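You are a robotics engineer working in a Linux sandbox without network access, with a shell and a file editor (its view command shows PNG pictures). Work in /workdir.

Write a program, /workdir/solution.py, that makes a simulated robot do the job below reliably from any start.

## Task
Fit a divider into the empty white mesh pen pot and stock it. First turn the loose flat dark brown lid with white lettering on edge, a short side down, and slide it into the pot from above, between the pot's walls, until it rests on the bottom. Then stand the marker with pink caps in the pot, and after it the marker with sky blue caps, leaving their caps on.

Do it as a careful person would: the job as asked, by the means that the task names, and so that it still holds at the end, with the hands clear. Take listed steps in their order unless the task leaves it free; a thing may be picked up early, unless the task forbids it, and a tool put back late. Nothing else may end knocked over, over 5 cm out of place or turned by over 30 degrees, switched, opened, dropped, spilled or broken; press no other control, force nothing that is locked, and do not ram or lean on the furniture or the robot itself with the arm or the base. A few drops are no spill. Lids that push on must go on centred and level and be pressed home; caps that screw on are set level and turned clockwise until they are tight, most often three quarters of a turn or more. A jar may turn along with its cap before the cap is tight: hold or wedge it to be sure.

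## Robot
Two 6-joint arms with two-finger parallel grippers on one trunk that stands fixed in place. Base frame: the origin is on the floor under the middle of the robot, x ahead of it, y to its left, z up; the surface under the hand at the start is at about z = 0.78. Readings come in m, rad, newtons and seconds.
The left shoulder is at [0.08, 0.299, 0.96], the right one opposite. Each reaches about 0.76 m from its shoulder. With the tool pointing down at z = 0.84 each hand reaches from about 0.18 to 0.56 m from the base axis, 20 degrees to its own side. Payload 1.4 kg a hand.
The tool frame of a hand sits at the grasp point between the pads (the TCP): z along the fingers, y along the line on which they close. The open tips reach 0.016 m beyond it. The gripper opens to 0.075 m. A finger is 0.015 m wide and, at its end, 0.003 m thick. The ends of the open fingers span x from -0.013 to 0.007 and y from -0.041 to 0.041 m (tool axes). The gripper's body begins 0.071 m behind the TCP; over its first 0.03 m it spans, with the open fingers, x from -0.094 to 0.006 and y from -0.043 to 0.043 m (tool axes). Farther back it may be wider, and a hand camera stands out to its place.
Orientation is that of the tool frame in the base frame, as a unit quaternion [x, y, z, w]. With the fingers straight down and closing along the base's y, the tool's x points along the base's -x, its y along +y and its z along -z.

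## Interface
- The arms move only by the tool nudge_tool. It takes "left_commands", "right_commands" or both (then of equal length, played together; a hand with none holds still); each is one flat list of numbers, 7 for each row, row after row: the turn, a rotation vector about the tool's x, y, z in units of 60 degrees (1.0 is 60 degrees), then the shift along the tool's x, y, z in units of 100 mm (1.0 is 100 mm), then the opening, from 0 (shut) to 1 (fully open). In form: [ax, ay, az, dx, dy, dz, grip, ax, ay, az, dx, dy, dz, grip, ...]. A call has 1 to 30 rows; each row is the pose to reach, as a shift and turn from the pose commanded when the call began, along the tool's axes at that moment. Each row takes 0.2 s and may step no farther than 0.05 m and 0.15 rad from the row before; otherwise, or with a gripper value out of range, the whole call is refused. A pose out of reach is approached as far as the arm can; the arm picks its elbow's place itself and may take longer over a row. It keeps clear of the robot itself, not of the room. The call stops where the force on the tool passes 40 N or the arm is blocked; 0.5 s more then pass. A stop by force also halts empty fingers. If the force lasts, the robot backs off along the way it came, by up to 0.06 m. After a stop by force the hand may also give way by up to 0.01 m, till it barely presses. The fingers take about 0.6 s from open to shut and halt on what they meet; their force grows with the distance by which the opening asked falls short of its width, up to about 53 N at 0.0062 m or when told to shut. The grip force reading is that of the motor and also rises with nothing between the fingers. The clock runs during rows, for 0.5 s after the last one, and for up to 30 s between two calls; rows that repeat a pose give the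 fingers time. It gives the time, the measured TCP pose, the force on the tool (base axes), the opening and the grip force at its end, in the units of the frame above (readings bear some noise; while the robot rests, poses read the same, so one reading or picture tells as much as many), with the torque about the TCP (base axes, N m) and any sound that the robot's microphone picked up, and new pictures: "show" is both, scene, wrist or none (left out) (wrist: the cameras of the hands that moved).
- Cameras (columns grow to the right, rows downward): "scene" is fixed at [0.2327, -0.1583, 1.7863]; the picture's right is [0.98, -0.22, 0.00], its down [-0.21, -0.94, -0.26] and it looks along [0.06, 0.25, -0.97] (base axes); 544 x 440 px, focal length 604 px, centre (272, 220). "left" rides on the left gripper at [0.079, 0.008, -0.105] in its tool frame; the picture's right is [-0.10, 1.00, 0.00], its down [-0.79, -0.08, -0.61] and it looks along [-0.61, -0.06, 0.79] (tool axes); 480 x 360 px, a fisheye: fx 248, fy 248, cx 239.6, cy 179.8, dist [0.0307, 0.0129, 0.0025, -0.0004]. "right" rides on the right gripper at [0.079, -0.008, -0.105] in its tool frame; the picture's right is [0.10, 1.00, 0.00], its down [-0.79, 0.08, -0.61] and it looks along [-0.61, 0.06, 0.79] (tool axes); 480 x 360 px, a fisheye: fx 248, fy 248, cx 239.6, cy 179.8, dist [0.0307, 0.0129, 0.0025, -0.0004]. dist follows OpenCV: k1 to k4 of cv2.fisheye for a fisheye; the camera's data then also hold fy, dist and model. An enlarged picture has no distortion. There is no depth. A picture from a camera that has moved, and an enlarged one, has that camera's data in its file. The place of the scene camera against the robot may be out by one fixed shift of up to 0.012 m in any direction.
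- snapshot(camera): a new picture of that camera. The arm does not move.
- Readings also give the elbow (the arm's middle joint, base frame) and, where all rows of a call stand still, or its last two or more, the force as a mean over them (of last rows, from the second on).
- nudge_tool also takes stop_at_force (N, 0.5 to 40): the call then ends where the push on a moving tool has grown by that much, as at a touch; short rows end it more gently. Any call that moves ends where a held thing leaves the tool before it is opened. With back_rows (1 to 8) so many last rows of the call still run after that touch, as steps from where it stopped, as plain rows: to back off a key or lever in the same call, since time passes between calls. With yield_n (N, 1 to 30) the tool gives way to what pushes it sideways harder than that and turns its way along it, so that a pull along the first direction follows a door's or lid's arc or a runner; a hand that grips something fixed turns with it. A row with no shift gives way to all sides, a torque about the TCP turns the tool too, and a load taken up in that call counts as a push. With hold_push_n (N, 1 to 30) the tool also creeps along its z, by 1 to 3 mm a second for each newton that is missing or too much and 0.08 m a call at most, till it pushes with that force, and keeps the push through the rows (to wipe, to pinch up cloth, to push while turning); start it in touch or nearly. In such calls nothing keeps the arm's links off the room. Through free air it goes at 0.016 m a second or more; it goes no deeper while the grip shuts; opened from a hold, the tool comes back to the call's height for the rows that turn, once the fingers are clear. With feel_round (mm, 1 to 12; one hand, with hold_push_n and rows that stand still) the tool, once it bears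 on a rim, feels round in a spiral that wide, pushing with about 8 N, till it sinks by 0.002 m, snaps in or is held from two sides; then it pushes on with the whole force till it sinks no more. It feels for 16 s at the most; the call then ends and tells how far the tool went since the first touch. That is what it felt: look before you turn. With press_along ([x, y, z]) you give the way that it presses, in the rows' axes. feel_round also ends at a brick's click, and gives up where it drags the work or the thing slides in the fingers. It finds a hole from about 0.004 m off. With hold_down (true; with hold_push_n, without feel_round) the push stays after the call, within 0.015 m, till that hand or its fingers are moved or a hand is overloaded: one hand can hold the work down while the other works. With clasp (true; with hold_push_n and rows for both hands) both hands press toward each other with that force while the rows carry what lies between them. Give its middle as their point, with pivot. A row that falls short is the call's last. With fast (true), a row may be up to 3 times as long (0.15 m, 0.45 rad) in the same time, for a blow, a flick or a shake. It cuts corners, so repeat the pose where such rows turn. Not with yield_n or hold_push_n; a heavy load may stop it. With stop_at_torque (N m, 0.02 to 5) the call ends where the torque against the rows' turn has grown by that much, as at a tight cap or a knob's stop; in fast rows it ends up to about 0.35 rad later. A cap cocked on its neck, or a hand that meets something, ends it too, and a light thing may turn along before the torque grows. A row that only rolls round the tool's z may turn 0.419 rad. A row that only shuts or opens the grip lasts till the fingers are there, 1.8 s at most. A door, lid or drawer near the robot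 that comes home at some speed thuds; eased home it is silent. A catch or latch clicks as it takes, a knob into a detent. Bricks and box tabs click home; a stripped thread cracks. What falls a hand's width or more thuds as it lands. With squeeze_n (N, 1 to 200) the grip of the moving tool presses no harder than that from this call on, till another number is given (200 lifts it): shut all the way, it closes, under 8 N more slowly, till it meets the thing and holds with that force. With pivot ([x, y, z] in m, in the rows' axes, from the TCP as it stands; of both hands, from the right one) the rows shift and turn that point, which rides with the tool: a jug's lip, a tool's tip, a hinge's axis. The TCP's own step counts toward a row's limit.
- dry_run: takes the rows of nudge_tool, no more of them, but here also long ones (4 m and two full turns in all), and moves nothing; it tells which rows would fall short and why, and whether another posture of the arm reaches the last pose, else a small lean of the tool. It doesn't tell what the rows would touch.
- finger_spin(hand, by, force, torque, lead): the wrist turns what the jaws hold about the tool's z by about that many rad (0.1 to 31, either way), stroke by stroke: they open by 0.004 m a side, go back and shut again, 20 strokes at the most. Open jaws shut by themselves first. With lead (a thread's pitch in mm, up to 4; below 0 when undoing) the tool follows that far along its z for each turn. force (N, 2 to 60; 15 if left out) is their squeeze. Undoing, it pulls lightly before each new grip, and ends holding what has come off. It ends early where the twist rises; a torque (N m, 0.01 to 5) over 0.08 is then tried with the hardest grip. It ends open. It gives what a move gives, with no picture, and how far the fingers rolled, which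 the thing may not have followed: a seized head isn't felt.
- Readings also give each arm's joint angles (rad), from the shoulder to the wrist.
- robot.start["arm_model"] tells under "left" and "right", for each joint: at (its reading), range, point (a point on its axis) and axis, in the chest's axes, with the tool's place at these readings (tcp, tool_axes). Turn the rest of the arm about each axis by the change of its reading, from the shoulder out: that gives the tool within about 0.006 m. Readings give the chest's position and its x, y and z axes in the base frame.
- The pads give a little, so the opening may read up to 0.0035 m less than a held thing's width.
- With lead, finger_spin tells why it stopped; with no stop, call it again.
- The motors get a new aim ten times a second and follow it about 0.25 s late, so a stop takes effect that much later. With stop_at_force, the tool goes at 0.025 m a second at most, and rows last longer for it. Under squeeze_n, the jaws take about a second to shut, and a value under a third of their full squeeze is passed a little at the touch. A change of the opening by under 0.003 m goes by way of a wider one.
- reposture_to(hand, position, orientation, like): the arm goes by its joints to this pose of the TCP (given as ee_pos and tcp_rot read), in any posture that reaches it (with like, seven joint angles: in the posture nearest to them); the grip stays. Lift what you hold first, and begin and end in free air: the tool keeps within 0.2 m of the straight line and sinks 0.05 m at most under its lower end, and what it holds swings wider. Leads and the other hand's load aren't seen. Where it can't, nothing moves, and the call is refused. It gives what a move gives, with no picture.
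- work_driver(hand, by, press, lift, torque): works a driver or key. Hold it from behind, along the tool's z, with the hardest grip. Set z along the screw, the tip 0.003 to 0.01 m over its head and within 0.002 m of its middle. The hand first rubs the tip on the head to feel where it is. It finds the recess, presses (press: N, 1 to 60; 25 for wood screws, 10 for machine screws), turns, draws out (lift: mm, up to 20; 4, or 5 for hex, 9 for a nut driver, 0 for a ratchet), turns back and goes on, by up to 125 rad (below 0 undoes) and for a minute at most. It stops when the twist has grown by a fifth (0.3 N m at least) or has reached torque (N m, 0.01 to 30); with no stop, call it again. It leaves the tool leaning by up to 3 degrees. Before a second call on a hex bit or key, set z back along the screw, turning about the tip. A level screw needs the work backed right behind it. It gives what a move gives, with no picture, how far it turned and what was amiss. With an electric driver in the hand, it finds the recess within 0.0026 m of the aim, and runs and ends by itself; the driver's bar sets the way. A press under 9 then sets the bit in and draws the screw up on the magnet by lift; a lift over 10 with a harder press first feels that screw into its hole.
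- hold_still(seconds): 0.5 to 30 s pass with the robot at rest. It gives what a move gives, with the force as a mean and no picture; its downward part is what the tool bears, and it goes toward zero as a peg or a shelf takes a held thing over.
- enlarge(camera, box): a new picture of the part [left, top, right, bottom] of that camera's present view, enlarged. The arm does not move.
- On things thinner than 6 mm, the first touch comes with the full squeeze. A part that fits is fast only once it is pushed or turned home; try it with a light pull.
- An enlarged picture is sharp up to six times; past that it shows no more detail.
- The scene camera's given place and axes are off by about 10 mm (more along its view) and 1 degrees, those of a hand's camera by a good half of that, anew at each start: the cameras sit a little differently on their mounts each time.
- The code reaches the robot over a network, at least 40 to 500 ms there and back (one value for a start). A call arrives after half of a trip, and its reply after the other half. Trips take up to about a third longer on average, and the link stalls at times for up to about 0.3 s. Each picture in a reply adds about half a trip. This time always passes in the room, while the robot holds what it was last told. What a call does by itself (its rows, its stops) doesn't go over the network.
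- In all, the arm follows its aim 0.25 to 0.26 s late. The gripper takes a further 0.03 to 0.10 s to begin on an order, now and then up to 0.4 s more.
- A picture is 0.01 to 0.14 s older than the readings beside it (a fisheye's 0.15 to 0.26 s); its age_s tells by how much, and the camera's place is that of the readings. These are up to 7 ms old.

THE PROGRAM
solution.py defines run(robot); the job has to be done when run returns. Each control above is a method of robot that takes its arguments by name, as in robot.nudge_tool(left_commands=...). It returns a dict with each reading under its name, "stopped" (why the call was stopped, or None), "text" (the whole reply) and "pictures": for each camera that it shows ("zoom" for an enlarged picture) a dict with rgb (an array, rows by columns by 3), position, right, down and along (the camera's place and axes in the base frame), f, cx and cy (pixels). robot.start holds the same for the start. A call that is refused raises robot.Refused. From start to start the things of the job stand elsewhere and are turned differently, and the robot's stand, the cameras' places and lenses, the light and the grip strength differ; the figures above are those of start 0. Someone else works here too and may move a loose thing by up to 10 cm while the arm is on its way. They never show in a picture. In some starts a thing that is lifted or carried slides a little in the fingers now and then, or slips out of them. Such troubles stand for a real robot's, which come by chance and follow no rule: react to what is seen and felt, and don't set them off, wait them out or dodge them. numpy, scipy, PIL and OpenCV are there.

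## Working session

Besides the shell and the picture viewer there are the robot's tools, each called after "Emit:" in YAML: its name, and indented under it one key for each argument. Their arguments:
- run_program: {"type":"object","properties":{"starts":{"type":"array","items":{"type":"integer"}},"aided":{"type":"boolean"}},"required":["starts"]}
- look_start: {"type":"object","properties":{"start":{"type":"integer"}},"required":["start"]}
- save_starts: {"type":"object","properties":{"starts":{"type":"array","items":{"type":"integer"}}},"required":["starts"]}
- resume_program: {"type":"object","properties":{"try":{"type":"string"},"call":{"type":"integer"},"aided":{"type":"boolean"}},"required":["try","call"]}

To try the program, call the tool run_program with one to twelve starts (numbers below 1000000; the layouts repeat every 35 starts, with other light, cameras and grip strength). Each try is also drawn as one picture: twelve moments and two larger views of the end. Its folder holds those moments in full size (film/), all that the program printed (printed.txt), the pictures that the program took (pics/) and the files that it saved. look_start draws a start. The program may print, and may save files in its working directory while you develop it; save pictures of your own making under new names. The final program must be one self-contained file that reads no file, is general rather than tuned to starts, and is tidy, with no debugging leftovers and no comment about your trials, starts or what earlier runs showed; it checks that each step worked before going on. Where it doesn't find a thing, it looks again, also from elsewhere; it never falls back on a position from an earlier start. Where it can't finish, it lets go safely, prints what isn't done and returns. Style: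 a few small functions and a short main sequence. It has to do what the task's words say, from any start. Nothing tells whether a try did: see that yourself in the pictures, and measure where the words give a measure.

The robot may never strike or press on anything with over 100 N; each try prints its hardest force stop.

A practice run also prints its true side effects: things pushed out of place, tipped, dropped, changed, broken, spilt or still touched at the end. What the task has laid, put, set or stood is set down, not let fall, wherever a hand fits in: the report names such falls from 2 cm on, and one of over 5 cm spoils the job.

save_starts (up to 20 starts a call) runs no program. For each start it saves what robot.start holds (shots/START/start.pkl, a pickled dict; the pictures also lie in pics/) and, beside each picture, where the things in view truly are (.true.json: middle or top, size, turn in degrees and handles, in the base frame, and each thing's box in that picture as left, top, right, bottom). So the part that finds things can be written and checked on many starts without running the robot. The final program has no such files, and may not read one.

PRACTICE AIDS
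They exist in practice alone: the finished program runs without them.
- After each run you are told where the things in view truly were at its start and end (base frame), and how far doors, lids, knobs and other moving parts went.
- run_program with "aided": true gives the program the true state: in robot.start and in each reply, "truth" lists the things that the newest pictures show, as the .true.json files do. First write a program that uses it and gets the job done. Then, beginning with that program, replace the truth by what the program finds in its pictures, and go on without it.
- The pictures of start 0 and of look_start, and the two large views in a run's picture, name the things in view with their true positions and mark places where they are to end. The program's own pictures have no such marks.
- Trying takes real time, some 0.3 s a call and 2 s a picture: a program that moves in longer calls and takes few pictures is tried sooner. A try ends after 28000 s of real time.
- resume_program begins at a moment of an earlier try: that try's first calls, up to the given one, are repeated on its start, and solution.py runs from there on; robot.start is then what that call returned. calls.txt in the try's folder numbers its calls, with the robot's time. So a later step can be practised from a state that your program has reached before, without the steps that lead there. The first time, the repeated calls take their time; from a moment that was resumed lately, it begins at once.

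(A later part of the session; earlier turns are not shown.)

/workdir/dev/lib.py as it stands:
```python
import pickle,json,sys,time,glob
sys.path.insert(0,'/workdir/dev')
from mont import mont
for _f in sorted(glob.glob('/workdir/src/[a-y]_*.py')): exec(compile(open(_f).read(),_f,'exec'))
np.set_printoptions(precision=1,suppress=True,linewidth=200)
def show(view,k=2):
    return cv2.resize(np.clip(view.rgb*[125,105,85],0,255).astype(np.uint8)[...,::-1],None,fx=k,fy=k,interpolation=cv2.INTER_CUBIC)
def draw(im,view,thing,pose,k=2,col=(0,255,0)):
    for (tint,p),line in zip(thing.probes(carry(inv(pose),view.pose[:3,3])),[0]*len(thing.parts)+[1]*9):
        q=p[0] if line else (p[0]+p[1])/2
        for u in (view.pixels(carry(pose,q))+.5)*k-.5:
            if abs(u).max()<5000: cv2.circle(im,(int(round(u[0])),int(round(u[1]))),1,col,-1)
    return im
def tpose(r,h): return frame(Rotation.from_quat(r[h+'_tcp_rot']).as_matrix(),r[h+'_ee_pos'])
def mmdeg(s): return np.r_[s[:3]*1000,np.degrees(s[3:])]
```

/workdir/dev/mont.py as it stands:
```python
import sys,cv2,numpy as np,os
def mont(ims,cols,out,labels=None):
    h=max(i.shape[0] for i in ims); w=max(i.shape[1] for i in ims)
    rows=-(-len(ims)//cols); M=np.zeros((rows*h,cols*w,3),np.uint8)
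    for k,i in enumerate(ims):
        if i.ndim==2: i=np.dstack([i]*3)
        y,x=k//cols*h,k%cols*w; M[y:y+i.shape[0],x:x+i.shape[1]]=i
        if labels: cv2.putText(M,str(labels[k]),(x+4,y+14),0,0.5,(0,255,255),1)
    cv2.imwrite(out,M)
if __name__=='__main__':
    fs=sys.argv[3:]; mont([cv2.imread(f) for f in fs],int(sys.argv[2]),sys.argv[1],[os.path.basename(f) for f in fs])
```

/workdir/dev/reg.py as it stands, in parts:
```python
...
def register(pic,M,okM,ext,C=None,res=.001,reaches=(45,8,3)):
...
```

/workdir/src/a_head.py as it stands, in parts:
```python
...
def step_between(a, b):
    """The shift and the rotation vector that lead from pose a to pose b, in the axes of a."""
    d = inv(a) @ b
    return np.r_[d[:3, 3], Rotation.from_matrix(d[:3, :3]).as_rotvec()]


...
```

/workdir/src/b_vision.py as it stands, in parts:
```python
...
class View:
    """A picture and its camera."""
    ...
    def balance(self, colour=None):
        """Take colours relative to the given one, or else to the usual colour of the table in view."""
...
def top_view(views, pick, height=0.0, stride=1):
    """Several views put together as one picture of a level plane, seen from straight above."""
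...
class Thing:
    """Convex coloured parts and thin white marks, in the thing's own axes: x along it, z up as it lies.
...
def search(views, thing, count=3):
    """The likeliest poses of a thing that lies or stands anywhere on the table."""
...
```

View /tmp/m.png

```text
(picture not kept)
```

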